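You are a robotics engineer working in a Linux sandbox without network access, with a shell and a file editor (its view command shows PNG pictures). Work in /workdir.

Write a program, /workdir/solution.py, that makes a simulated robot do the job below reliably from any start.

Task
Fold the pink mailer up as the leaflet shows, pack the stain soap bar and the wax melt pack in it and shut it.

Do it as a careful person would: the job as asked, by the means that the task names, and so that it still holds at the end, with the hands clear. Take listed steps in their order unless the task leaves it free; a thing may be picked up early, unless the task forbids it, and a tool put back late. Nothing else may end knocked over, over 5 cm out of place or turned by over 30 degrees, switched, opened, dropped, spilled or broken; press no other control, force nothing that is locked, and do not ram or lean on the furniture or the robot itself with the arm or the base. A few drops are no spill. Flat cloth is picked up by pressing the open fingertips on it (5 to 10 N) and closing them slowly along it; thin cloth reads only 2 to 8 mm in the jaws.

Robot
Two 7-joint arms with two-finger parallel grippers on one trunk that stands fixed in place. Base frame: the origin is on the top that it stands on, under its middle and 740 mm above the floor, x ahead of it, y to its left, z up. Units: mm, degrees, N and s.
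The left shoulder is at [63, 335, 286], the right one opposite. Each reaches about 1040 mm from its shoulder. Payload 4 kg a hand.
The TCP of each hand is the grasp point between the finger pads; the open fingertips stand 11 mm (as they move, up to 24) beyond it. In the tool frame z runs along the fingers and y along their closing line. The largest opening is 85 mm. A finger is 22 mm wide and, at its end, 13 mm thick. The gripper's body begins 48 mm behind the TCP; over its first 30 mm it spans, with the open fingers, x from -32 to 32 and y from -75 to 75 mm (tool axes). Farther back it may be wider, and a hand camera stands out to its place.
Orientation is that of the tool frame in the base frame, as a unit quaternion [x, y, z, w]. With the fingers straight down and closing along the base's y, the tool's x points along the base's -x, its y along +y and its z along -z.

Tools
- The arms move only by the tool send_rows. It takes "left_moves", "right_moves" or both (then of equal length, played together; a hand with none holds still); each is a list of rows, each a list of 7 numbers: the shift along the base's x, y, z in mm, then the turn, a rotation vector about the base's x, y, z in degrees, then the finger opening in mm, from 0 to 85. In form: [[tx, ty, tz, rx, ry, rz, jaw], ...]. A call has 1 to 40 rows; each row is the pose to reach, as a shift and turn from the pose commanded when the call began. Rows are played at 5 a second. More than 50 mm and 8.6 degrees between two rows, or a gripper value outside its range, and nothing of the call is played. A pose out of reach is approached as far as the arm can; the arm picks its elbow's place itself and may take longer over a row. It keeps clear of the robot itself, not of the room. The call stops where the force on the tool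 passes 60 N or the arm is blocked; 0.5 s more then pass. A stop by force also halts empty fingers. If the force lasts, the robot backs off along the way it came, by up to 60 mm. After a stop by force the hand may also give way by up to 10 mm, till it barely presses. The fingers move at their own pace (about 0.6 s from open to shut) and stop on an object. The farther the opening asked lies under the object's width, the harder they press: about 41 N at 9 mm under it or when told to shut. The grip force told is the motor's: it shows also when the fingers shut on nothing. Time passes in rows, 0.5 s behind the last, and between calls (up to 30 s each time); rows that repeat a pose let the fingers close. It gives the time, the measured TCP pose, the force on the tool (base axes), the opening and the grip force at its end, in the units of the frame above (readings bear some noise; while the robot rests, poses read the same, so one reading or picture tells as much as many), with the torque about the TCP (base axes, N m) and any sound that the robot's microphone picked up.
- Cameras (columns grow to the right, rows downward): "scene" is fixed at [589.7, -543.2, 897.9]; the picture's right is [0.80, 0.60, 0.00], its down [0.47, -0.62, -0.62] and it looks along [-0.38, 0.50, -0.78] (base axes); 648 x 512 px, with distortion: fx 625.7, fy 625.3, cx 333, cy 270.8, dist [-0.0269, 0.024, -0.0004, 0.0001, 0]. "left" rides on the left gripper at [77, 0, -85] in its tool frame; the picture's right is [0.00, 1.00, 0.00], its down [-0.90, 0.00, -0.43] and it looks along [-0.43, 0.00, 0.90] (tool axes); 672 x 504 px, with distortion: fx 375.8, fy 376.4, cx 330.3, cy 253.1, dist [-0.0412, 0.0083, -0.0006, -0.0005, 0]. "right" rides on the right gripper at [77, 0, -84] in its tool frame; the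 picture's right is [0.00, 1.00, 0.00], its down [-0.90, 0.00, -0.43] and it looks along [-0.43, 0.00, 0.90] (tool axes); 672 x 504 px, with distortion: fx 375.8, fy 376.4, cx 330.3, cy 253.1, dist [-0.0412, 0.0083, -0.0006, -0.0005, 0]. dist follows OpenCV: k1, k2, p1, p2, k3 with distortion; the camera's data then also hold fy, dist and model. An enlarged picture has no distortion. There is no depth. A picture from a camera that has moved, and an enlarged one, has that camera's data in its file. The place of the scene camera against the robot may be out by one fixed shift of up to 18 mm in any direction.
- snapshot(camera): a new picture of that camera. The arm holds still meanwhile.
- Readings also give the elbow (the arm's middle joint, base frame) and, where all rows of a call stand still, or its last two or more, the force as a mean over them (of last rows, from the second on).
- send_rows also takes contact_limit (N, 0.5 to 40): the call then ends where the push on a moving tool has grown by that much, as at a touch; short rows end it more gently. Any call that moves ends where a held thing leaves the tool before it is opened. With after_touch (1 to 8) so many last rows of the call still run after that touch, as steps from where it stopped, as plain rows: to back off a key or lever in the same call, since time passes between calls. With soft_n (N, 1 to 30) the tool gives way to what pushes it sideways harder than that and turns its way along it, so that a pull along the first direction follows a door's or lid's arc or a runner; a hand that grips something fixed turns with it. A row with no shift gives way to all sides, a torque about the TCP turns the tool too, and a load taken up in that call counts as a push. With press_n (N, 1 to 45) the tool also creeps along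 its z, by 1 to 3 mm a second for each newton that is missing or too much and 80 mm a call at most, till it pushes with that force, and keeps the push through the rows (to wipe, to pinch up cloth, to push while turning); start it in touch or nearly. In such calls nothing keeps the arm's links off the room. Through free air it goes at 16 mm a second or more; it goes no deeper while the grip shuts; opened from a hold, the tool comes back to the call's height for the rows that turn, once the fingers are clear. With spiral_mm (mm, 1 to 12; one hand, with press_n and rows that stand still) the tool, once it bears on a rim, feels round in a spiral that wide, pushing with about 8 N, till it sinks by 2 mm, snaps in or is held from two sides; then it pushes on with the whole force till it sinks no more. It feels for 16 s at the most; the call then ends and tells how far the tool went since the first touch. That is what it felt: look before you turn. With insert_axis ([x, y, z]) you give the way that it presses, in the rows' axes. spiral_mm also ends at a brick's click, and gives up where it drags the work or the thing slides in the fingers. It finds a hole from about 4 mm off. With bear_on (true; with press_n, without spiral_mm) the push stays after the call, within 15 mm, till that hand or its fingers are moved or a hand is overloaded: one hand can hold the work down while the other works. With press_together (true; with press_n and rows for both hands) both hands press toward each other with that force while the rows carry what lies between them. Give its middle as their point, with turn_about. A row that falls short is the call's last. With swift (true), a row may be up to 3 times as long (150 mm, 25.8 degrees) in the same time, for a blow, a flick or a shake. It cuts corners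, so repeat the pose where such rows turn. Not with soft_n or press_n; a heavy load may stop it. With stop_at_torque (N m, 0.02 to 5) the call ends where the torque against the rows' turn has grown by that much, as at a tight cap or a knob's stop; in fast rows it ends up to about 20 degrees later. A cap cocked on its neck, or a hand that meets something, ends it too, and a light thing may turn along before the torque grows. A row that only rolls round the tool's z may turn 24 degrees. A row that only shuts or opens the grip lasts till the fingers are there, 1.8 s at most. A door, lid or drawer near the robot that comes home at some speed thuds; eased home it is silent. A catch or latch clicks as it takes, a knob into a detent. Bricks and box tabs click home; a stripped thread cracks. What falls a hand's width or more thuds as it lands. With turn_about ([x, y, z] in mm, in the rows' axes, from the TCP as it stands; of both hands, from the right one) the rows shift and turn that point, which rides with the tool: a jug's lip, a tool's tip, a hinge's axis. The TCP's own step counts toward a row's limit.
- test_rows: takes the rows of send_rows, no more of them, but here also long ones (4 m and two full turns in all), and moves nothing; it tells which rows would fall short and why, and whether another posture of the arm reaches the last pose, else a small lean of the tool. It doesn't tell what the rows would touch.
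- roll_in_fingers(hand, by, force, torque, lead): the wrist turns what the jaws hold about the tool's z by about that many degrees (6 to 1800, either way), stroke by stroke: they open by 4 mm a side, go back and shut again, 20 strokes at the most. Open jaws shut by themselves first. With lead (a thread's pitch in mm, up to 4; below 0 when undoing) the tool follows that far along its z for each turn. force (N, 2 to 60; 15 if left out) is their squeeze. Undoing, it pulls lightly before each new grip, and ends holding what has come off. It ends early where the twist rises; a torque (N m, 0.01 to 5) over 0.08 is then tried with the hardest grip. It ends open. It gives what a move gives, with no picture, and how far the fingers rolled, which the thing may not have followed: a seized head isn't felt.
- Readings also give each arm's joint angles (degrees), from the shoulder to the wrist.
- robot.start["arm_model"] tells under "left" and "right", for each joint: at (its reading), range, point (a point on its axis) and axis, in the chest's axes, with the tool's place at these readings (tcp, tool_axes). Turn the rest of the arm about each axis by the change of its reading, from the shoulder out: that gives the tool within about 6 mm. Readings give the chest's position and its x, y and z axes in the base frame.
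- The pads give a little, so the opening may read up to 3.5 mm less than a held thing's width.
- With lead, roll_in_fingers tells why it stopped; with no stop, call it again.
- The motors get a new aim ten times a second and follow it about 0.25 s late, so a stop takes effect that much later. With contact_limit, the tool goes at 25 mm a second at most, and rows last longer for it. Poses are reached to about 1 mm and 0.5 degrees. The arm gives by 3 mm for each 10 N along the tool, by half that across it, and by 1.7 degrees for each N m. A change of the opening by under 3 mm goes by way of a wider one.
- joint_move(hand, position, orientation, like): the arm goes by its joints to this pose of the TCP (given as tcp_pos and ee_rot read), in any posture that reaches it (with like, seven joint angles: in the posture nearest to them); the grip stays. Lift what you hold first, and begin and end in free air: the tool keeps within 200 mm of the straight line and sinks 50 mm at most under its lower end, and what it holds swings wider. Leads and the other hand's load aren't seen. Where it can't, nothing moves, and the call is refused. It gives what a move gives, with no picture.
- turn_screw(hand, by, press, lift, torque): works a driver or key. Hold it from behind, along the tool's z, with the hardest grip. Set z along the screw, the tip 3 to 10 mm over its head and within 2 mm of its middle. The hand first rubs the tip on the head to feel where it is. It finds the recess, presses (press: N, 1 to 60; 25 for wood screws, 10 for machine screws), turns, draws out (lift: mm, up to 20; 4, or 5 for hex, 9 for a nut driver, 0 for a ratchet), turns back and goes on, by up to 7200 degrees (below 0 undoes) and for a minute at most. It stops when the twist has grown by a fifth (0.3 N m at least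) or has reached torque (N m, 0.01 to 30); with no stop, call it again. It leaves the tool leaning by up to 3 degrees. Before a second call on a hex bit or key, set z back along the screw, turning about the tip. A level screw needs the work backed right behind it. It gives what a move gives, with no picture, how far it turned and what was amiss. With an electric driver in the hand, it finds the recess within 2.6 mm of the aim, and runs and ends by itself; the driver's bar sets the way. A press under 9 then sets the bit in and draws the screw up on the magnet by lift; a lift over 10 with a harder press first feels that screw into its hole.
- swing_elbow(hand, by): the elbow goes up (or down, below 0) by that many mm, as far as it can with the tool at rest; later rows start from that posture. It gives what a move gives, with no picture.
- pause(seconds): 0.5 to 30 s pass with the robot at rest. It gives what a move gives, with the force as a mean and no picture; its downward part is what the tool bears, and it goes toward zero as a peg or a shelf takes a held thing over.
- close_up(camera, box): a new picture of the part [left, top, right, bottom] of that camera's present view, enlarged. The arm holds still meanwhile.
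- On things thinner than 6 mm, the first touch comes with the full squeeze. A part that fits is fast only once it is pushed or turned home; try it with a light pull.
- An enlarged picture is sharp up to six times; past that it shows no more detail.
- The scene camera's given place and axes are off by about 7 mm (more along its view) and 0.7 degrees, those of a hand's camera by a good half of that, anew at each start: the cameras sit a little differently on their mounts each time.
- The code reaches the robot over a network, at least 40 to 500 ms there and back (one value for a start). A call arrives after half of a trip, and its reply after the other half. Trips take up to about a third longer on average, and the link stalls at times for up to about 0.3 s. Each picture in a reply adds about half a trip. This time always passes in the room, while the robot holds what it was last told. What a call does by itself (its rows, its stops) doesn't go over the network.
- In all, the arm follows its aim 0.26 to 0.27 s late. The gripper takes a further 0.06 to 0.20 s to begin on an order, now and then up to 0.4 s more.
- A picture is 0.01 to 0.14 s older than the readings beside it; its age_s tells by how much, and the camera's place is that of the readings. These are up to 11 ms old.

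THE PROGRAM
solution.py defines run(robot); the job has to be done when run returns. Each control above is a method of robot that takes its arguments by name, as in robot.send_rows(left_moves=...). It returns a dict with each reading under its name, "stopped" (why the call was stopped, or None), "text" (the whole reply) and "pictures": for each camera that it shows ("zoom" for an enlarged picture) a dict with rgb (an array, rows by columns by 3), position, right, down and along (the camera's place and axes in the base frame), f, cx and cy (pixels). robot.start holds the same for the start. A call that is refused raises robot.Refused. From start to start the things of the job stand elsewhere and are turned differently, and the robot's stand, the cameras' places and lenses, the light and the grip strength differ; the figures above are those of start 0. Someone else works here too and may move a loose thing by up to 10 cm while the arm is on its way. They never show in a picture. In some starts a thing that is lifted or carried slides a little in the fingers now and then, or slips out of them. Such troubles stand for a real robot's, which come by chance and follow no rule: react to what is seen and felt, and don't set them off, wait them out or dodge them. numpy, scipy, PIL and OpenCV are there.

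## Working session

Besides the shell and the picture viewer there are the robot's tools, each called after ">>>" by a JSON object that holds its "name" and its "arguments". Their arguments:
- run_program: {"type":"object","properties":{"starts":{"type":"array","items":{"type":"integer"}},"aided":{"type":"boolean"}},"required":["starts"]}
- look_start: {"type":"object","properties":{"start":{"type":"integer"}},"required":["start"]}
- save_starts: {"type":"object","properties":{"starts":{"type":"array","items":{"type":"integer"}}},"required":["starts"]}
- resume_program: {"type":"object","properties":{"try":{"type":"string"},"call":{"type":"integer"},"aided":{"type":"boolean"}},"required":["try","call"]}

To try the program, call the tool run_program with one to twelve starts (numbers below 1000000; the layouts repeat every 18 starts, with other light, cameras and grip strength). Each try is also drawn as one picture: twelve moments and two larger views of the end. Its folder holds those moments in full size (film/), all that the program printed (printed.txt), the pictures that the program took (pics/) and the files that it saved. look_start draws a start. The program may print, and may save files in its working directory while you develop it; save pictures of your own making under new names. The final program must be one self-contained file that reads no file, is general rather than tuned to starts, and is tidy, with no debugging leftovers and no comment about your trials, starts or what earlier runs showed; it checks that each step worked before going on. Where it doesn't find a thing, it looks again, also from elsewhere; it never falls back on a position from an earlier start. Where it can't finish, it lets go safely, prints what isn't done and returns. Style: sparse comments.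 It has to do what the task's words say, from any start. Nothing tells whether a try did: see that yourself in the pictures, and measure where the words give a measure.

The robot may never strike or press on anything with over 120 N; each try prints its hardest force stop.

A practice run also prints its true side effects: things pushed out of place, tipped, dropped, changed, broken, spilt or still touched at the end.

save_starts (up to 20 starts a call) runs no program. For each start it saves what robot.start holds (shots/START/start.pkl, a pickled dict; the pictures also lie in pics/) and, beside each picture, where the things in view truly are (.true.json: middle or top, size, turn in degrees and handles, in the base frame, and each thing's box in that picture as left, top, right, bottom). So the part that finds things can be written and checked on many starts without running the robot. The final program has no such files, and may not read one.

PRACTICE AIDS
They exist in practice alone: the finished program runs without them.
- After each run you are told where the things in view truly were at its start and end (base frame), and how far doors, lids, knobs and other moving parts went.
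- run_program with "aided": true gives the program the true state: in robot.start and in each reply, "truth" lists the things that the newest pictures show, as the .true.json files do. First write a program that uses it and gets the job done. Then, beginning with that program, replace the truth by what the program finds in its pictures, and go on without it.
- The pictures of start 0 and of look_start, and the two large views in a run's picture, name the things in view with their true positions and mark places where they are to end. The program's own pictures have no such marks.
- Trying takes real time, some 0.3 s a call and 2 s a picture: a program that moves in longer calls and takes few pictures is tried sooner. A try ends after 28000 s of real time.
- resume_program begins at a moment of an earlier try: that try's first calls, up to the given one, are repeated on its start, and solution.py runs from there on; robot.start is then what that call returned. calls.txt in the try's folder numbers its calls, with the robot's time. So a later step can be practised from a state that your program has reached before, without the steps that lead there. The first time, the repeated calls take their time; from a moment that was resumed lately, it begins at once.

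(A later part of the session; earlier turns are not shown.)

```bash
cd /workdir; wc -l src/*; cat src/a_core.py
```

```text
   347 src/a_core.py
   266 src/b_see.py
   241 src/c_plan.py
   372 src/d_fold.py
   582 src/e_job.py
   143 src/w_dbg.py
  1951 total
"""Folds the pink mailer, packs the soap bar and the wax melts in it and shuts it."""
import re
from contextlib import suppress
from functools import cache
from itertools import product

import cv2
import numpy as np
from scipy import ndimage
from scipy.spatial import cKDTree
from scipy.spatial.transform import Rotation

HANDS = ("left", "right")
SIGN, OTHER = {"left": 1, "right": -1}, {"left": "right", "right": "left"}
SHOULDER = {h: np.array([62.0, 332.0 * SIGN[h], 286.0]) for h in HANDS}
UPPER_ARM, FOREARM, HAND = 420.8, 314.4, 309.5
NEAREST, FARTHEST = 245, 710
UP = np.array([0.0, 0.0, 1.0])


class Failed(Exception):
    pass


def require(condition, otherwise):
    if not condition:
        raise Failed(otherwise)


# ---------------------------------------------------------------- geometry
# A pose is (position, rotation, opening). Most functions also take arrays of them.

def wrap(a):
    return (a + 180.0) % 360.0 - 180.0


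def cos(a):
    return np.cos(np.radians(a))


def sin(a):
    return np.sin(np.radians(a))


def acos(x):
    return np.degrees(np.arccos(np.clip(x, -1, 1)))


def norm(v):
    return np.linalg.norm(v, axis=-1)


def vec(*parts):
    return np.stack(np.broadcast_arrays(*parts), -1).astype(float)


def bearing(v):
    v = np.asarray(v)
    return np.degrees(np.arctan2(v[..., 1], v[..., 0]))


def apply(R, v):
    return np.einsum("...ij,...j->...i", R, v)


def inverse(R):
    return np.swapaxes(R, -1, -2)


def turn(vector):
    v = np.radians(vector)
    K, half_turns = np.cross(np.eye(3), v[..., None, :]), norm(v)[..., None, None] / np.pi
    return np.eye(3) + np.sinc(half_turns) * K + np.sinc(half_turns / 2) ** 2 / 2 * K @ K


def turn_of(matrix):
    return Rotation.from_matrix(matrix).as_rotvec(degrees=True)


def rotz(a):
    return turn(vec(0, 0, a))


def tip_depth(jaw):
    """How far the fingertips stand beyond the TCP at this opening."""
    return 11 + 0.942 * (np.sqrt(57.15 ** 2 - (jaw / 2 - 5) ** 2) - 43.13)


def orient(heading, lean=(0, 0)):
    """A hand pointing down, its camera toward heading, its wrist leaning by lean (degrees along x and y)."""
    return turn(vec(-lean[1], lean[0], 0)) @ rotz(heading) @ np.diag([1.0, -1.0, -1.0])


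def heading_and_lean(R):
    up = -R[:, 2]
    lean = up[:2] * acos(up[2]) / max(norm(up[:2]), 1e-9)
    return -bearing(orient(0, lean).T @ R[:, 0]), lean


def tip(x, y, z, heading=-90, lean=(0, 0), jaw=0, shift=(0, 0)):
    """The pose that puts the middle between the fingertips, or the spot shift away from it, at this point."""
    spot = apply(turn(vec(-lean[1], lean[0], 0)), vec(*shift, -tip_depth(jaw)))
    p, R = np.broadcast_arrays((vec(x, y, z) - spot)[..., None], orient(heading, lean))
    return p[..., 0], R, jaw


def raised(pose, by):
    return pose[0] + vec(0, 0, by), pose[1], pose[2]


def opened(pose, jaw):
    return pose[0], pose[1], jaw


def swung(pose, point, vector):
    R = turn(vector)
    return point + apply(R, pose[0] - point), R @ pose[1], pose[2]


def stacked(poses):
    return tuple(np.array(part, float) for part in zip(*poses))


def unstacked(poses):
    return list(zip(poses[0], poses[1], np.broadcast_to(poses[2], len(poses[0]))))


def columns(points):
    """The coordinates of many points one by one, each with a further axis to spread along."""
    return np.moveaxis(np.asarray(points, float), -1, 0)[..., None]


def grid(*ranges):
    return np.array(list(product(*ranges)), float)


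def search(cost, starts, spread, rounds=12, count=60, tries=1):
    """A point where cost, which takes many points at once, is low, and its cost. It sets out from the best of the starts."""
    def descend(best, least):
        for scale in np.geomspace(1, 0.08, rounds):
            steps = scale * np.asarray(spread) * chance.normal(size=(count, len(best))) * (chance.random((count, len(best))) < share)
            steps = np.cumsum(steps[np.argsort(cost(best + steps))[:4]], 0)
            costs = cost(best + steps)
            if costs.min() < least:
                best, least = best + steps[costs.argmin()], costs.min()
        return best, least

    chance, starts = np.random.default_rng(0), np.atleast_2d(starts).astype(float)
    share = max(0.3, 2 / max(np.count_nonzero(spread), 1))
    firsts = np.concatenate([cost(starts[k:k + 200]) for k in range(0, len(starts), 200)])
    return min((descend(starts[k], firsts[k]) for k in firsts.argsort()[:tries]), key=lambda found: found[1])


class Frame:
    """A place on the table. For the mailer u runs along its floor and v toward its lid."""

    def __init__(self, x, y, yaw):
        self.origin, self.yaw, self.axes = vec(x, y, 0), yaw, rotz(yaw)

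    def world(self, points):
        return apply(self.axes, points) + self.origin

    def local(self, points):
        return apply(inverse(self.axes), points - self.origin)

    def place(self, pose, side=1):
        """A pose given in this frame, in the base frame; side -1 mirrors it from +u to -u."""
        return self.world(pose[0] * [side, 1, 1]), self.axes * [side, 1, 1] @ pose[1] * [1, side, 1], pose[2]

    def seen_from(self, pose, side=1):
        return self.local(pose[0]) * [side, 1, 1], inverse(self.axes * [side, 1, 1]) @ pose[1] * [1, side, 1], pose[2]


# ---------------------------------------------------------------- the robot's body
# Bodies are covered with balls: (centres, radii).

def wrist(hand, pose):
    return pose[0] - HAND * pose[1][..., 2] - SHOULDER[hand]


def posture(hand, pose):
    """The joint angles of this pose with the elbow straight up."""
    def corner(a, b, c):
        return acos((a * a + b * b - c * c) / (2 * a * b))

    w, s = wrist(hand, pose), SIGN[hand]
    q2, q4 = acos(w[..., 2] / norm(w)) - corner(UPPER_ARM, norm(w), FOREARM), 180 - corner(UPPER_ARM, FOREARM, norm(w))
    M = inverse(rotz(bearing(w)) @ turn(vec(0, q2 + q4, 0))) @ pose[1]
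    way = np.where(M[..., 0, 2] > -np.abs(M[..., 1, 2]), 1, -1)
    q5, q6 = bearing(way[..., None] * M[..., 2]), way * acos(M[..., 2, 2])
    q7 = bearing(-apply(inverse(rotz(q5) @ turn(vec(0, q6, 0))), M[..., 0]))
    return vec(-s * bearing(w), q2, 0, q4, s * q5, q6, s * q7)


def pose_at(hand, q, jaw):
    p, R = SHOULDER[hand], np.eye(3)
    for length, roll, bend in ((UPPER_ARM, -q[..., 0], q[..., 1]), (FOREARM, q[..., 2], q[..., 3]), (HAND, q[..., 4], q[..., 5])):
        R = R @ rotz(SIGN[hand] * roll) @ turn(vec(0, bend, 0))
        p = p + length * R[..., 2]
    return p, R @ rotz(180 + SIGN[hand] * q[..., 6]), jaw


def rod(a, b, radius, count):
    a, b = np.asarray(a, float)[..., None, :], np.asarray(b, float)[..., None, :]
    return a + (b - a) * np.linspace(0, 1, count)[:, None], np.full(count, float(radius))


def joined(*bodies):
    return np.concatenate([body[0] for body in bodies], -2), np.concatenate([body[1] for body in bodies])


def hand_balls(pose):
    p, R, jaw = pose
    depth = tip_depth(jaw)
    balls = [(0, s * y, z, r) for s in (1, -1)
             for y, z, r in ((jaw / 2 + 6, depth - 10, 13), (jaw / 2 + 12, depth - 38, 20), (jaw / 6 + 42, -60, 26))]
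    balls += [(0, 0, -85, 48), (-45, 0, -96, 28), (77, 0, -87, 28), (63, 25, -137, 28), (63, -25, -137, 28)]
    balls += [(0, 0, z, 48) for z in (-140, -195, -250, -310)]
    centres = np.stack(np.broadcast_arrays(*[vec(*ball[:3]) for ball in balls]), -2)
    return p[..., None, :] + centres @ inverse(R), np.array([ball[3] for ball in balls], float)


def upright_elbow(hand, pose):
    q2, way = posture(hand, pose)[..., 1], bearing(wrist(hand, pose))
    return SHOULDER[hand] + UPPER_ARM * vec(sin(q2) * cos(way), sin(q2) * sin(way), cos(q2))


def arm_balls(hand, pose, elbow=None):
    """The hand and its arm, the shoulder last."""
    elbow = upright_elbow(hand, pose) if elbow is None else elbow
    return joined(hand_balls(pose), rod(SHOULDER[hand] + wrist(hand, pose), elbow, 48, 6), rod(elbow, SHOULDER[hand], 50, 8))


STAND = joined(rod((-8, -12, 70), (-180, 5, 800), 22, 26), rod((0, 0, 0), (0, 0, 30), 45, 2), rod((35, -15, 90), (-85, -15, 90), 32, 5),
               *[rod(SHOULDER[h] * [1, 1, low], SHOULDER[h], radius, 8) for h in HANDS for low, radius in ((0, 50), (0.8, 62))])


def gap(a, b):
    """The least distance between each of the bodies a and the body b."""
    points, least = np.float32(a[0]).reshape(-1, 3), np.full(a[0].shape[:-1], 1e3)
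    for radius in np.unique(b[1]):
        distance = cKDTree(b[0][b[1] == radius]).query(points, distance_upper_bound=radius + 120)[0]
        least = np.minimum(least, distance.reshape(least.shape) - radius)
    return (least - a[1]).min(-1)


def between(a, b):
    """The least distance between the bodies a and b, pair by pair."""
    return (norm(a[0][..., None, :] - b[0][..., None, :, :]) - a[1][:, None] - b[1]).min((-1, -2))


def thinned(body, spacing=18):
    """One body made of all the balls of many, without those that nearly coincide."""
    centres, radii = body[0].reshape(-1, 3), np.broadcast_to(body[1], body[0].shape[:-1]).ravel()
    keep = np.unique(np.c_[centres / np.maximum(spacing, radii * 0.6)[:, None], radii].round(), axis=0, return_index=True)[1]
    return centres[keep], radii[keep]


def reachable(hand, pose):
    """The pose, leaning by up to five degrees about its fingertips where the wrist would be too near or too far."""
    w, along = wrist(hand, pose), pose[1][..., 2]
    axis, missing = np.cross(w / norm(w)[..., None], along), np.clip(norm(w), NEAREST, FARTHEST) - norm(w)
    angle = np.clip(np.degrees(missing / (HAND + 20) / norm(axis)), -5, 5)
    return swung(pose, pose[0] + along * tip_depth(np.asarray(pose[2]))[..., None], axis * (angle / norm(axis))[..., None])


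def leeway(hand, pose):
    """Roughly how many mm this pose lies within what the arm can reach."""
    d, q = norm(wrist(hand, pose)), np.abs(posture(hand, pose))
    d = np.minimum(d - NEAREST, FARTHEST - d)
    return np.minimum.reduce([13 + d / 2, 13 + 3 * d, 2 * (160 - q[..., 0]), 2 * (172 - q[..., 6]), 3 * (116 - q[..., 5])])


# ---------------------------------------------------------------- moving

class Arms:
    """Moves of the two hands through poses in the base frame."""

    def __init__(self, robot):
        self.robot, self.state = robot, robot.start
        self.aim = {h: opened(self.pose(h), float(round(self.pose(h)[2]))) for h in HANDS}
        self.heard = ""

    def call(self, name, **args):
        reply = getattr(self.robot, name)(**args)
        if "left_tcp_pos" in reply:
            self.state = reply
        self.heard += " ".join(re.findall(r"heard:.*", reply["text"]))
        return reply

    def pose(self, hand):
        R = Rotation.from_quat(self.state[hand + "_ee_rot"]).as_matrix()
        return np.array(self.state[hand + "_tcp_pos"], float), R, float(np.clip(self.state[hand + "_grip_width"], 0, 85))

    def force(self, hand):
        return np.array(self.state.get(hand + "_mean force", self.state[hand + "_wrist_force"]), float)

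    def rows(self, paths, step, rest=0):
        rows = {}
        for hand, poses in paths.items():
            rows[hand], (p0, R0, _) = [], self.aim[hand]
            for p1, R1, jaw in poses:
                twist = turn_of(R1 @ R0.T)
                n = int(np.ceil(max(norm(p1 - p0) / step, norm(twist) / 8.4, 1) - 1e-6))
                rows[hand] += [(p0 + (p1 - p0) * k / n, turn(twist * k / n) @ R0, jaw) for k in range(1, n + 1)]
                p0, R0 = p1, R1
        count = max(map(len, rows.values())) + rest
        return {h: r + r[-1:] * (count - len(r)) for h, r in rows.items()}

    def relative(self, hand, rows):
        p0, R0, _ = self.aim[hand]
        return [[*map(float, p - p0), *map(float, turn_of(R @ R0.T)), float(jaw)] for p, R, jaw in rows]

    def go(self, paths, step=25.0, rest=0, carrying=False, **options):
        """Plays the paths (hand: poses); gives why they were cut short, or None."""
        rows, restarts = self.rows(paths, step, rest), 0
        while any(rows.values()):
            reply = self.call("send_rows", **{h + "_moves": self.relative(h, r[:40]) for h, r in rows.items()}, **options)
            short = [float(x) for pair in re.findall(r"short by ([\d.]+) mm and ([\d.]+) deg", reply["text"]) for x in pair]
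            trouble = reply["stopped"] or ("out of reach" if max(short, default=0) > 5 else None)
            for h, r in rows.items():
                astray = norm(self.force(h)) < 3 and norm(self.pose(h)[0] - r[:40][-1][0]) > 7
                unsure = trouble or astray or "press_n" in options or h + " hand out of reach" in reply["text"]
                self.aim[h] = opened(self.pose(h), r[:40][-1][2]) if unsure else r[:40][-1]
            if reply["stopped"]:
                self.aim = {h: opened(self.pose(h), self.aim[h][2]) for h in HANDS}
            row = re.search(r"stopped in row (\d+)", reply["text"])
            if not trouble:
                rows = self.rows({h: r[40:] for h, r in rows.items()}, step + 1)
            elif row and "left the tool" in reply["text"] and not carrying and restarts < 6:
                # Card that springs away from a finger is reported as a lost hold.
                rows, restarts = self.rows({h: r[int(row[1]) - 1:] for h, r in rows.items()}, step + 1), restarts + 1
            else:
                return trouble
        return None

    def body(self, hand):
        return arm_balls(hand, self.pose(hand), np.array(self.state[hand + "_elbow"], float))

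    def joints(self, hand):
        return np.array(self.state[hand + "_joint angles"], float)

    def take_posture(self, hand, joints):
        p, R, _ = self.aim[hand]
        with suppress(self.robot.Refused):
            reply = self.call("joint_move", hand=hand, position=p.tolist(), orientation=Rotation.from_matrix(R).as_quat().tolist(), like=joints.tolist())
            require(not reply["stopped"], f"the {hand} arm was stopped")
```

```bash
cd /workdir; cat src/c_plan.py
```

```text
# ---------------------------------------------------------------- planning

CELL, CORNER, CELLS = 12, np.array([-400, -1000, 0]), (125, 167, 70)
NOTHING = np.zeros((0, 3)), np.zeros(0)


def squeeze(spare, wanted=20):
    """A cost that begins where less than wanted is to spare."""
    return np.maximum(wanted - spare, 0) ** 2


def wound(hand, path):
    """The cost of a path on which the wrist would roll past its stop."""
    return 5000 * (np.abs(np.diff(posture(hand, path)[..., 6])) > 290).sum(-1)


def counted(points):
    cells = np.int32(np.round((points - CORNER) / CELL))
    cells = cells[((cells >= 0) & (cells < CELLS)).all(1)]
    return np.bincount(np.ravel_multi_index(cells.T, CELLS), minlength=np.prod(CELLS)).reshape(CELLS)


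def depth_in(mask):
    return np.float32(CELL * np.where(mask, ndimage.distance_transform_edt(mask) - 0.5, 0.5 - ndimage.distance_transform_edt(~mask)))


def hull(mask):
    return cv2.fillConvexPoly(np.zeros(mask.shape, np.uint8), cv2.convexHull(np.int32(np.argwhere(mask)[:, ::-1])), 1) > 0


@cache
def stand_field():
    x, y, z = [np.float32(low + CELL * np.arange(n)) for low, n in zip(CORNER, CELLS)]
    field = np.full(CELLS, np.float32(1e3))
    for a, b, c, radius in np.float32(np.c_[STAND]):
        field = np.minimum(field, np.sqrt((x[:, None, None] - a) ** 2 + (y[:, None] - b) ** 2 + (z - c) ** 2) - radius)
    # Flat card slides under the robot's feet.
    return np.where(z < 20, np.maximum(field, 14), field)


class Room:
    """Distances from the table's edge and from all that stands fixed. What was not seen to be free counts as taken."""

    def __init__(self, clouds, visited, loose=NOTHING):
        """clouds: the stereo points, each lot with its camera's place; visited: where the arms were; loose: the things of the job."""
        def cover(points, margin=0):
            mask = counted(points * [1, 1, 0])[..., 0] > 0
            return ndimage.distance_transform_edt(~mask) * CELL <= margin if mask.any() else mask

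        points = np.concatenate([cloud for cloud, _ in clouds])
        floor = np.concatenate([(eye + (p - eye) * (eye[2] / (eye[2] - p[:, 2:])))[np.abs(p[:, 2] + 740) < 70] for p, eye in clouds])
        table = ndimage.binary_opening(cover(points[np.abs(points[:, 2]) < 12]) & ~cover(loose[0], 15), iterations=2)
        pieces = ndimage.label(ndimage.binary_dilation(table, iterations=4) | cover(loose[0], 15))[0]
        table = table & (pieces == np.bincount(pieces[table], minlength=1).argmax()) | cover(np.zeros((1, 3)), 45)
        self.edge = depth_in(hull(table))
        free = hull(table | ndimage.binary_opening(cover(floor, 12), iterations=2) | cover(loose[0], 40) | cover(visited[0], 90))

        solid = (counted(points[points[:, 2] > 30]) >= 3) & ~cover(loose[0], 30)[..., None]
        pieces = ndimage.label(solid, np.ones((3, 3, 3)))[0]
        solid &= np.bincount(pieces.ravel())[pieces] >= 6
        solid = np.maximum.accumulate(solid[..., ::-1], -1)[..., ::-1]
        self.field = np.minimum(depth_in(free[..., None] & ~solid) - 5, stand_field())

    def clearance(self, body):
        cells = np.moveaxis((body[0] - CORNER) / CELL, -1, 0)
        return (ndimage.map_coordinates(self.field, cells, order=1, mode="nearest") - body[1]).min(-1)

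    def support(self, points):
        """How far these points lie within the table's edge."""
        return ndimage.map_coordinates(self.edge, columns((points - CORNER) / CELL)[:2], order=1, mode="nearest")[..., 0]


def paced(poses_at, length):
    """The shares of a way that cut it into even rows."""
    t = np.linspace(0, 1, 41)
    p, R, _ = poses_at(t)
    effort = np.r_[0, np.cumsum(np.maximum(norm(np.diff(p, axis=0)) / length, norm(turn_of(R[1:] @ inverse(R[:-1]))) * 5.4 / length) + 1e-6)]
    return np.interp(np.linspace(0, effort[-1], int(effort[-1]) + 2), effort, t)


class Planner:
    """Finds places for the hands and the mailer, and ways between them, that keep clear of everything."""

    def __init__(self, arms, things):
        self.arms, self.things, self.mailer, self.room = arms, things, things[0], None

    def clearance(self, hand, pose, avoid):
        centres, radii = arm_balls(hand, reachable(hand, pose))
        body = centres[..., :-3, :], radii[:-3]
        return np.minimum(self.room.clearance(body), gap(body, avoid))

    def spare(self, hand, pose, avoid=NOTHING):
        return np.minimum(leeway(hand, pose), self.clearance(hand, pose, avoid))

    def other_arm(self, hand, margin=8):
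        centres, radii = self.arms.body(OTHER[hand])
        return centres, radii + margin

    def standing(self, *ignored):
        centres, radii = joined(NOTHING, *[thing.balls() for thing in self.things if thing not in ignored])
        return centres[centres[:, 2] > 8], radii[centres[:, 2] > 8]

    def route(self, hand, goal, height, avoid, load=None):
        """Up to this height or more, round the shoulder with the wrist rolling the way its range allows, and down; and whether that is free."""
        start, q = self.arms.aim[hand], self.arms.joints(hand)
        (a0, lean0), (a1, lean1) = heading_and_lean(start[1]), heading_and_lean(goal[1])
        w0, w1 = wrist(hand, start)[:2], wrist(hand, goal)[:2]
        expected = -SIGN[hand] * (q[6] + q[4] * cos(q[5]))
        roll0, roll1 = expected + wrap(a0 - bearing(w0) - expected), wrap(a1 - bearing(w1))

        def poses(detours, t):
            rise, out_bow, way_bow, out_wave, way_wave, lean_x, lean_y = columns(detours)
            bow, wave = sin(180 * t), sin(360 * t)
            z = np.maximum(start[0][2], height + np.abs(rise)) * (1 - t) + np.maximum(goal[0][2], height + np.abs(rise)) * t
            lean = [a + (b - a) * t + more / 6 * bow for a, b, more in zip(lean0, lean1, (lean_x, lean_y))]
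            along = HAND * orient(0, lean)[..., 2]
            nearest = np.sqrt(np.maximum(NEAREST ** 2 - (z - along[..., 2] - SHOULDER[hand][2]) ** 2, 0))
            out = np.maximum(norm(w0) * (1 - t) + norm(w1) * t + out_bow * bow + out_wave * wave, nearest)
            way = bearing(w0) * (1 - t) + bearing(w1) * t + (way_bow * bow + way_wave * wave) / 7
            p = (SHOULDER[hand] + along) * [1, 1, 0] + vec(out * cos(way), out * sin(way), z)
            return p, orient(way + roll0 + (roll1 - roll0) * t, lean), goal[2]

        def spare(detours):
            """What is to spare along the way, and the same less a berth that widens with the distance from its ends."""
            path = poses(detours, np.linspace(0, 1, 20))
            reach, clear = leeway(hand, path), self.clearance(hand, path, avoid)
            if load:
                body = path[0][..., None, :] + held @ inverse(path[1]), np.full(3, 32.0)
                reach, clear = np.minimum(reach, self.room.support(path[0]) - 15), np.minimum(clear, gap(body, avoid))
            berth = np.minimum(np.minimum(*[norm((path[0] - end[0])[..., :2]) for end in (start, goal)]) / 4, 18)
            return np.minimum(reach, clear), np.minimum(reach, clear - berth)

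        def cost(detours):
            free, wide = spare(detours)
            return (squeeze(wide) + 10 * squeeze(free, 4)).mean(-1) + (detours ** 2).sum(-1) / 400

        lengthwise = start[1][:, 0] * [1, 1, 0] / norm(start[1][:2, 0]) @ start[1]
        held, detour = tip_depth(50) * UP + np.outer((-28, 0, 28), lengthwise), np.zeros(7)
        ends = spare(detour)[0][[0, -1]]
        wished, needed = np.minimum(np.linspace(*ends, 20) + 20 * sin(np.linspace(0, 180, 20)), 10) - 2, min(*ends, 0)
        for which, wanted, far in ((1, wished, 160), (0, needed, 280)):
            if (spare(detour)[which] < wanted).any():
                sides = np.array([-1, -0.45, 0, 0.45, 1]) * far
                detour = search(cost, [detour, *grid(sides[2:], sides, sides, *[[0]] * 4)], np.full(7, far / 4), 9, 40)[0]
        path = poses(detour, paced(lambda t: poses(detour, t), 44))
        top = unstacked(reachable(hand, path))
        return [opened(top[0], start[2]), *top[1:], goal], spare(detour)[0].min() > needed - 6

    def travel(self, hand, goal, height, load=None, avoid=None, alone=False):
        """alone: the other hand is idle and makes way. Where the robot finds its arms too close, a lower and wider way is tried."""
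        avoid = self.standing(load) if avoid is None else avoid
        for height, margin in ((height, 8), (min(height, 60), 25)):
            path, free = self.route(hand, goal, height, avoid if alone else joined(avoid, self.other_arm(hand, margin)), load)
            free = free or not alone and self.spare(hand, stacked(path[:-1]), joined(avoid, self.other_arm(hand, 0))).min() > -3
            require(free, f"there was no free way for the {hand} hand")
            if alone:
                self.make_way(OTHER[hand], thinned(arm_balls(hand, stacked(path))), wanted=16 + margin)
            # The elbow drifts aside as the arm swings round, so it is set right every so often.
            ways = bearing(wrist(hand, stacked(path[:-1])))
            drift = (abs(self.arms.joints(hand)[2]) + np.abs(ways - ways[0]) / 2) // 24
            cuts = np.flatnonzero(np.diff(drift, prepend=0)) + 1
            for first, last in zip([0, *cuts], [*cuts, None]):
                if first:
                    self.raise_elbow(hand, avoid)
                trouble = self.arms.go({hand: path[first:last]}, step=46, carrying=bool(load))
                if trouble:
                    break
            if trouble != "out of reach":
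                break
        require(not trouble, f"the {hand} hand did not get to its place ({trouble})")

    def raise_elbow(self, hand, avoid):
        """Takes the arm back to its upright posture, where the hand has room for the swerve that this makes."""
        now, upright = self.arms.joints(hand), posture(hand, self.arms.aim[hand])
        if abs(now[2]) > 12:
            swerve = pose_at(hand, np.linspace(now, upright, 9), self.arms.aim[hand][2])
            if swerve[0][:, 2].min() > 60 and self.spare(hand, swerve, joined(avoid, self.other_arm(hand))).min() > 6:
                self.arms.take_posture(hand, upright)

    def free_pose(self, hand, wish, avoid):
        """An upright pose in free air that keeps wish(x, y, z, heading, roll) low, and its cost."""
        def parts(points):
            way, out, z, roll = np.transpose(points)
            return SHOULDER[hand][0] + out * cos(way), SHOULDER[hand][1] + out * sin(way), z, way + roll, roll

        def cost(points):
            pose = tip(*parts(points)[:4])
            return (3 * squeeze(self.spare(hand, pose, avoid), 35) + 20 * squeeze(posture(hand, pose)[:, 1], 12)
                    + 3 * squeeze(points[:, 2], 150) + wish(*parts(points)))

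        starts = grid(range(-120, 121, 20), range(290, 660, 60), (160, 240, 320), (-105, 0, 105))
        best, least = search(cost, starts, (10, 30, 30, 30))
        return tip(*parts(best)[:4]), least

    def make_way(self, hand, body, avoid=None, height=150, wanted=24):
        """Takes this hand away if it is near this body."""
        def wish(x, y, z, heading, roll):
            return norm(vec(x, y, z) - p) + np.abs(wrap(heading - bearing(R[:, 0]))) - outward * SIGN[hand] * y

        if gap(self.arms.body(hand), body) < wanted:
            (p, R, _), avoid, other = self.arms.aim[hand], self.standing() if avoid is None else avoid, self.other_arm(hand)
            if self.spare(hand, (np.r_[p[:2], max(p[2], height)], R, 0), other) < 0:
                height = 60
            for outward in (0.3, 1, 3):
                goal = self.free_pose(hand, wish, joined(body, self.standing(), other))[0]
                if self.route(hand, goal, height, joined(avoid, other))[1]:
                    break
            self.travel(hand, goal, height, avoid=avoid)

    def crowding(self, places, card, rests, avoid=NOTHING):
        """The cost of card in this shape at these places; rests are its points that must be over the table."""
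        frames = Frame(*columns(places))
        body = frames.world(card[0]), card[1] - 5
        return (squeeze(np.minimum(self.room.clearance(body), gap(body, avoid)))
                + squeeze(self.room.support(frames.world(vec(*np.transpose(rests), 0))).min(-1), 35))

    def strain(self, places, hand, poses, hold):
        """The cost of this hand's going through these poses while the other is at hold, with the mailer at these places."""
        frames = Frame(*columns(places))
        poses = {hand: frames.place(stacked(poses), SIGN[hand]), OTHER[hand]: frames.place(hold, -SIGN[hand])}
        arms = [(centres[..., 8:-2:2, :], radii[8:-2:2]) for centres, radii in (arm_balls(h, poses[h]) for h in HANDS)]
        return (sum(squeeze(self.spare(h, poses[h])) for h in HANDS) + squeeze(between(*arms))).max(-1) + wound(hand, poses[hand])

    def slide(self, hand, grip, start, goal, card, avoid):
        """A way for the mailer from place to place in this grip, given in its frame, and its cost."""
        def places(detours, t):
            way = np.r_[goal[:2] - start[:2], wrap(goal[2] - start[2])] + detours[..., None, :1] * [0, 0, 360]
            bends = detours[..., None, 1:4] * sin(180 * t)[:, None] + detours[..., None, 4:] * sin(360 * t)[:, None]
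            return start + way * t[:, None] + bends * [1, 1, 0.3]

        def poses(path):
            return Frame(*columns(path)[..., 0]).place(grip, SIGN[hand])

        def cost(detours):
            path = places(detours, np.linspace(0, 1, 18))
            costs = self.crowding(path, card, [(0, 65)], avoid) + squeeze(self.spare(hand, poses(path)))
            return costs.mean(-1) + costs.max(-1) / 2 + wound(hand, poses(path)) + norm(np.diff(path, axis=-2) * [1, 1, 3]).sum(-1) / 8

        rounds = {0, -np.sign(wrap(goal[2] - start[2])) * (abs(wrap(goal[2] - start[2])) > 90)}
        detour, least = search(cost, grid(rounds, *[(-130, 0, 130)] * 3, *[[0]] * 3), [0] + [50] * 6, 10, 24)
        return places(detour, paced(lambda t: poses(places(detour, t)), 24)), least
```

```bash
cd /workdir; sed -n 1,300p src/e_job.py
```

```text
# ---------------------------------------------------------------- the job

IN_FRONT = np.array([300, 0, 90])
AROUND = [(560, 330), (80, 520), (120, 150), (380, 680)]
GOOD_DOUBT = np.r_[10, 10, 12, 0, 0, 0, 0]


def apart(a, b):
    """How far two places differ, a degree counting as three mm."""
    difference = (np.asarray(a) - b)[..., :3]
    return norm(difference[..., :2]) + 3 * np.abs(wrap(difference[..., 2]))


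class Job:
    def __init__(self, robot):
        self.arms, self.eyes = Arms(robot), Eyes()
        self.mailer = Thing("pink mailer", "pink", mailer_panels(), 3)
        self.goods = [block("stain soap bar", "green", 85, 50, 19), block("wax melt pack", "purple", 90, 50, 20)]
        self.planner = Planner(self.arms, [self.mailer, *self.goods])
        self.hands = left, right = [Hand(name, self.planner) for name in HANDS]
        left.other, right.other = right, left
        self.stations, self.swept, self.carrier, self.creased, self.packed = {}, NOTHING, None, set(), []
        self.traction, self.unpinched = 0.7, 0

    # ------------------------------------------------------------ looking

    def picture(self, camera):
        shot = self.arms.call("snapshot", camera=camera)["pictures"][camera]
        return Picture(camera, shot, joined(STAND, *map(self.arms.body, HANDS)))

    def watch(self, hands, spot, height=300, roll=None):
        """Takes the best placed of these hands to where its camera looks down on this spot."""
        def wish(x, y, z, heading, turned):
            miss = vec(x, y) - (0.35 * z - 45)[:, None] * vec(cos(heading), sin(heading)) - spot[:2]
            return norm(miss) ** 2 / 40 + (z - height) ** 2 / 8 + (0 if roll is None else (turned - roll) ** 2 / 5)

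        alone, standing = len(hands) > 1, self.planner.standing()
        goals = [(*self.planner.free_pose(h, wish, standing if alone else joined(standing, self.arms.body(OTHER[h]))), h) for h in hands]
        goal, _, hand = min(goals, key=lambda option: option[1])
        self.planner.travel(hand, goal, goal[0][2], alone=alone)

    def survey(self):
        """Maps the room, finds the three things, and finds from the flat mailer how the cameras sit."""
        def scan(hand):
            pictures.append(self.picture(hand))
            p, R, jaw = self.arms.aim[hand]
            steps = [(p + shift * R[:, 1], R, jaw) for shift in (50, -50)]
            self.arms.go({hand: [max(steps, key=lambda pose: self.planner.spare(hand, pose, self.arms.body(OTHER[hand])))]}, rest=1)
            clouds.append((stereo(pictures[-1], self.picture(hand)), pictures[-1].position))

        clouds, visited = [(NOTHING[0], UP)], joined(*map(self.arms.body, HANDS))
        self.planner.room = Room(clouds, visited)
        for spots in ([None, *AROUND[:2]], AROUND[::-1]):
            pictures = []
            for spot in spots:
                for hand in HANDS:
                    if spot:
                        self.watch([hand], np.array(spot) * [1, SIGN[hand]], 320)
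                    scan(hand)
                pictures.append(self.picture("scene"))
                self.planner.room = Room(clouds, visited)
            self.eyes.spot(self.mailer, pictures)
            middle = self.mailer.frame.world(vec(0, 50, 0))
            for hand in sorted(HANDS, key=lambda h: SIGN[h] * middle[1]):
                waiting = self.arms.aim[hand]
                for roll in (100, 0, -100):
                    self.watch([hand], middle, 290, roll * SIGN[hand])
                    scan(hand)
                self.planner.travel(hand, waiting, 290)
            self.eyes.spot(self.mailer, pictures)
            if self.eyes.refine(self.mailer, pictures, np.r_[20, 20, 5, 0 * self.mailer.state[3:]], True)[0] > 0.8:
                break
        else:
            raise Failed("the pink mailer was not found")
        for good in self.goods:
            if not self.find(good, pictures):
                self.seek(good)
        self.planner.room = Room(clouds, visited, joined(*[thing.balls() for thing in self.planner.things]))

    def find(self, good, pictures, nearby=False):
        if nearby:
            self.eyes.match(good, pictures, GOOD_DOUBT)
        else:
            self.eyes.spot(good, pictures)
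        share, doubt = self.eyes.refine(good, pictures, GOOD_DOUBT)
        return share > 0.5 and doubt[:2].max() < 4

    def seek(self, good):
        """Looks for a good from above where it was last, and then all around."""
        for spot in [good.state[:2].copy(), *[np.array([x, s * y]) for x, y in AROUND for s in (1, -1)]]:
            self.watch(HANDS, spot, 240)
            if self.find(good, [self.picture(camera) for camera in CAMERAS]):
                return
        raise Failed(f"the {good.name} was not found")

    def look(self, folds=()):
        """Finds the mailer again. folds are the angles that the last step should have left."""
        mailer, folds = self.mailer, dict(folds)
        before, expected = mailer.state, mailer.per_panel(folds, mailer.state)
        springy = {panel: 3 for panel in ("front", "back", "lid", "flap", "left wing", "right wing") if mailer[panel]}
        doubt = mailer.per_panel({**springy, **dict.fromkeys(folds, 12)}, np.r_[8, 8, 3, 0 * before[3:]])
        for attempt in range(4):
            pictures, mailer.state = [self.picture(camera) for camera in CAMERAS], expected
            if attempt:
                self.eyes.match(mailer, pictures, np.r_[40, 40, 10, doubt[3:]], before)
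            self.eyes.match(mailer, pictures, doubt, before)
            share, left = self.eyes.refine(mailer, pictures, doubt)
            if share > 0.72 - 0.05 * attempt and left[:2].max() < 2:
                return pictures
            free = [hand for hand in self.hands if not hand.hold and self.arms.state[hand.name + "_grasp_force"] < 5 and hand.pose[0][2] > 80]
            if attempt and free:
                self.watch([free[attempt % len(free)].name], mailer.frame.origin, 280)
        raise Failed("the pink mailer was not recognised")

    # ------------------------------------------------------------ placing the mailer

    def card(self, *shapes):
        flat = 0 * self.mailer.state
        return thinned((np.array([self.mailer.outline(self.mailer.per_panel(shape, flat)) for shape in shapes]), np.array(5.0)), 28)

    def loose_goods(self):
        return joined(NOTHING, *[good.balls() for good in self.goods if good not in self.packed])

    def roles(self, places, step):
        """The cost of a step at these places with either hand leading."""
        return np.array([sum(self.planner.strain(places, hand if leading else OTHER[hand], poses, hold) for leading, poses, hold in STAGES[step])
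                         for hand in HANDS])

    def leader(self, step, place=None):
        return self.hands[self.roles([self.mailer.state[:3] if place is None else place], step).argmin()]

    def station_cost(self, name):
        steps, shapes, rests = STATIONS[name]
        card = self.card(*shapes)
        return lambda places: self.planner.crowding(places, card, rests) + sum(self.roles(places, step).min(0) for step in steps)

    def plan_front(self):
        """Where and with which hand the front wall is lifted, the finger's poses at its edge, and the other hand's hold."""
        def place_cost(places):
            frames = Frame(*columns(places))
            pinches = [planner.spare(hand, frames.place(stacked([front_pinch(heading)(d, 6, jaw) for d, jaw in ((14, 70), (0, 0))]), SIGN[hand])).min(-1)
                       for hand, heading in product(HANDS, (0, 180))]
            way = np.max([planner.crowding(here + (places - here) * share, blank, rests) for share in (0.3, 0.6, 1)], 0)
            way_out = gap((frames.world(wall[0]) + vec([[0], [60], [120]], 0, 0)[:, None], wall[1]), STAND).min(0)
            return (squeeze(np.max(pinches, 0)) + planner.crowding(places, wall, rests) + squeeze(way_out)
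                    + 3 * np.maximum(way - planner.crowding([here], blank, rests), 0) + 1.5 * apart(places, here))

        def hands_cost(hand, points):
            heading, u, hold_u, hold_heading, *lean = points[:, 3:].T
            frames, at = Frame(*points[:, :3].T), front_edge(u, heading)
            first, last = (frames.place(at(*spot), hand.side) for spot in ((70, 0), (-16, 26)))
            hold = frames.place(tip(hold_u, 25, 3, hold_heading, lean), -hand.side)
            spares = [planner.spare(hand.name, first), planner.spare(hand.name, last), *[planner.spare(hand.other.name, raised(hold, up)) for up in (0, 60)]]
            return (squeeze(np.array(spares)).sum(0) + 3 * squeeze(between(arm_balls(hand.name, last), arm_balls(hand.other.name, hold)), 12)
                    + 10 * squeeze(20 - np.abs(np.abs(u) - 50), 0) + (u + hold_u) ** 2 / 60 + norm(vec(*lean)) ** 2 / 8
                    + squeeze(planner.room.support(first[0]), 10) / 10)

        planner, here, rests = self.planner, self.mailer.state[:3], [(0, 25)]
        blank, wall = self.card({}), self.card({"front": 60}, {"front": 110})
        wall = tuple(part[wall[0][:, 2] > 10] for part in wall)
        options = grid((-90, 90), (-40, 40), [0], (80, -100), (-12, 12), [12])
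        for shifts in ([0], range(-300, 301, 50)):
            places = here + grid(shifts, shifts, shifts) * [1, 1, 0.35]
            starts = [[*place, *option] for place in places[place_cost(places).argsort()[:150]] for option in options]
            spread = np.r_[np.array([25, 25, 8]) * (len(shifts) > 1), 0, 15, 20, 35, 6, 5]
            plans = [(*search(lambda x: place_cost(x[:, :3]) + hands_cost(hand, x), starts, spread, 14), hand) for hand in self.hands]
            (*place, heading, u, hold_u, hold_heading, lean_u, lean_v), least, hand = min(plans, key=lambda plan: plan[1])
            if least < 500:
                break
        return np.array(place), hand, front_edge(u, heading), tip(hold_u, 25, 3, hold_heading, (lean_u, lean_v))

    def plan_carry(self, start, station, shape, avoid):
        """The hand, the heading of its pinch on the front wall, and the mailer's way to this station."""
        goal, plans = self.stations[station], []
        wanted = self.carrier or (self.leader("back", goal), 180)
        for hand, heading in [wanted, *[option for option in product(self.hands, (180, 0)) if option != wanted]]:
            at = front_pinch(heading)
            path, cost = self.planner.slide(hand.name, at(0, 6, 0), start, goal, self.card({**shape, "front": 90}), avoid)
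            if self.carrier != (hand, heading):
                cost += squeeze(self.planner.spare(hand.name, Frame(*start).place(at(14, 12, 70), hand.side)))
            plans.append((cost + 200 * bool(plans), hand, heading, path))
            if plans[0][0] < 300:
                break
        return min(plans, key=lambda plan: plan[0])[1:]

    def plan(self):
        """Chooses the stations, and notes what the card and the hands will sweep on the way."""
        def best_place(near, *names):
            places = np.r_[grid(range(230, 480, 35), range(-400, 401, 40), range(20, 170, 18)), [near]]
            return search(lambda x: sum(costs[name](x) for name in names) + 0.7 * apart(x, near), places, (20, 25, 8), 14, 40, 5)[0]

        costs = {name: self.station_cost(name) for name in STATIONS}
        bench = best_place(IN_FRONT, "walls", "ears", "sides")
        self.stations = {name: bench if costs[name]([bench]) < 50 else best_place(bench, name) for name in STATIONS}
        start, bodies = self.plan_front()[0], [self.mailer.balls()]
        for (name, (steps, shapes, _)), shape in zip(STATIONS.items(), ({}, {"back": 55}, {"back": 72}, {"back": 72}, TRAY)):
            hand, heading, path = self.plan_carry(start, name, shape, NOTHING)
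            frames, start, card = Frame(*columns(path)), self.stations[name], self.card(shape)
            bodies += [(frames.world(card[0]), card[1]), hand_balls(frames.place(front_pinch(heading)(14, 6, 70), hand.side))]
            poses = stacked([pose for step in steps for _, poses, hold in STAGES[step] for pose in (*poses, hold)])
            bodies += [hand_balls(Frame(*start).place(poses, side)) for side in (1, -1)]
        self.swept = joined(*map(thinned, bodies))

    def drag(self, goal):
        """Draws the flat mailer toward this place under two fingertips, allowing for their slipping on it."""
        here = self.mailer.state[:3].copy()
        way = np.r_[goal[:2] - here[:2], wrap(goal[2] - here[2])]
        path = here + way * np.linspace(0, min(1 / self.traction, 150 / apart(goal, here)), 8)[:, None]
        options = grid((-170, -60, 0, 60, 170), (0, 90, 180, 240), range(0, 360, 45))
        options = options[(np.abs(options[:, 0]) < 100) | (options[:, 1] == 0)]
        u, v, heading = options.T
        frames = Frame(*columns(path))
        costs = [(squeeze(self.planner.spare(hand, frames.place(tip(u, v, 3, heading))))
                  + squeeze(self.planner.room.support(frames.world(vec(u, v, 0))))).max(0) for hand in HANDS]
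        costs = costs[0][:, None] + costs[1] + squeeze(norm(options[:, None, :2] - options[:, :2]), 250) / 12
        pairs = np.unravel_index(costs.ravel().argsort()[:1000], costs.shape)
        arms = [arm_balls(hand, Frame(*columns(path[::7])).place(tip(u[k], v[k], 3, heading[k]))) for hand, k in zip(HANDS, pairs)]
        best = (costs[pairs] + squeeze(between(*arms), 30).max(0)).argmin()
        grips = {hand: tip(u[k[best]], v[k[best]], 3, heading[k[best]]) for hand, k in zip(HANDS, pairs)}
        for hand, grip in grips.items():
            self.planner.travel(hand, raised(self.mailer.frame.place(grip), 10), 100, alone=hand == "left")
        paths = {hand: [reachable(hand, Frame(*place).place(raised(grip, -7))) for place in path] for hand, grip in grips.items()}
        trouble = self.arms.go({hand: poses[:1] for hand, poses in paths.items()}, step=6, rest=1) or self.arms.go(paths, step=7, rest=1)
        require(not self.arms.go({hand: [reachable(hand, raised(self.arms.aim[hand], 105))] for hand in HANDS}), "the hands could not be lifted")
        self.mailer.state[:3] = here + (path[-1] - here) * (0.25 if trouble else 0.8 * self.traction)
        self.look()
        self.traction = np.clip(apart(self.mailer.state[:3], here) / apart(path[-1], here), 0.25, 0.7)

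    def take(self, hand, heading):
        """Pinches the front wall with this hand."""
        if self.carrier != (hand, heading):
            self.release()
            self.end_holds(90)
            pinch_wall(hand, front_pinch(heading), 100, alone=True)
            self.carrier, self.unpinched = (hand, heading), self.mailer["front"]
            self.look({"front": 90})

    def release(self):
        if self.carrier:
            hand, self.carrier = self.carrier[0], None
            hand.grip(85)
            hand.move(raised(hand.aim, 90))
            self.look({"front": self.unpinched})

    def end_holds(self, height):
        for hand in self.hands:
            if hand.hold:
                hand.lift(height)

    def bring(self, station):
        """Carries the mailer to this station by its front wall, unless it is nearly there."""
        cost = self.station_cost(station)([self.mailer.state[:3], self.stations[station]])
        if cost[0] < cost[1] + 150 and apart(self.mailer.state[:3], self.stations[station]) < (20 if self.carrier else 60):
            return
        shape = {panel: self.mailer[panel] for panel in list(self.mailer.index)[1:]}
        hand, heading, path = self.plan_carry(self.mailer.state[:3], station, shape, self.loose_goods())
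        self.take(hand, heading)
        path += (self.mailer.state[:3] - path[0]) * np.linspace(1, 0, len(path))[:, None]
        poses, card = Frame(*path.T).place(hand.aim, hand.side), self.card(shape)
        swept = [arm_balls(hand.name, raised(opened(poses, 85), up)) for up in (0, 90)] + [(Frame(*columns(path)).world(card[0]), card[1])]
        self.planner.make_way(hand.other.name, joined(*map(thinned, swept)))
        trouble = self.arms.go({hand.name: unstacked(reachable(hand.name, poses))}, step=40)
        self.mailer.state[:3] = min(path, key=lambda place: norm(Frame(*place).place(front_pinch(heading)(0, 6, 0), hand.side)[0] - self.arms.pose(hand.name)[0]))
        require(not trouble and hand.pinches(), "the mailer was lost on its way")
        self.look()

    # ------------------------------------------------------------ moving the goods

    def grasp_costs(self, places, grips, avoid):
        poses = opened(Frame(*columns(places)).place(grips), 78)
        return np.array([squeeze(self.planner.spare(hand, poses, avoid)) + squeeze(self.planner.spare(hand, raised(poses, 55), avoid))
                         + norm(poses[0] - SHOULDER[hand]) / 5 for hand in HANDS])

    def plan_grasp(self, good, box=None):
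        """The cost, the hand, its grip in the good's frame and its lean; with the box's state, for a grip that can be lowered into it."""
        way, lean, aside = grid((0, 180), *((range(-30, 36, 5), (-8, 0, 8)) if box is None else (range(10, 26, 5), [0]))).T
        grips = tip(0, 0, 9 + np.abs(aside) / 3, way, (lean * cos(way), aside), 50)
        avoid = joined(self.planner.standing(good, self.mailer), self.mailer.balls(box))
        costs = self.grasp_costs(good.state[:3], grips, tuple(part[avoid[0][:, 2] > 8] for part in avoid)) + (lean - 18) ** 2 / 10 + aside ** 2
        h, k = np.unravel_index(costs.argmin(), costs.shape)
        return costs[h, k], self.hands[h], (grips[0][k], grips[1][k], 0), lean[k]

    def pick(self, good, packing):
        for _ in range(3):
            _, hand, grip, lean = self.plan_grasp(good, self.mailer.state if packing else None)
            planned, above = good.state.copy(), opened(raised(good.frame.place(grip), 55), 78)
            self.planner.travel(hand.name, above, 90, alone=True)
            if not self.find(good, [self.picture(hand.name)], nearby=True):
                good.state = planned
                self.seek(good)
            elif apart(good.state, planned) < 40:
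                break
        else:
            raise Failed(f"the {good.name} did not stay in its place")
        pose = hand.mailer.frame.seen_from(opened(good.frame.place(grip), 78), hand.side)
        hand.move(raised(pose, 40))
        hand.move(pose, step=5, contact_limit=10)
        hand.grip(0)
        hand.move(raised(hand.aim, 35), carrying=True)
        require(hand.carries(), f"the {good.name} was not caught")
```

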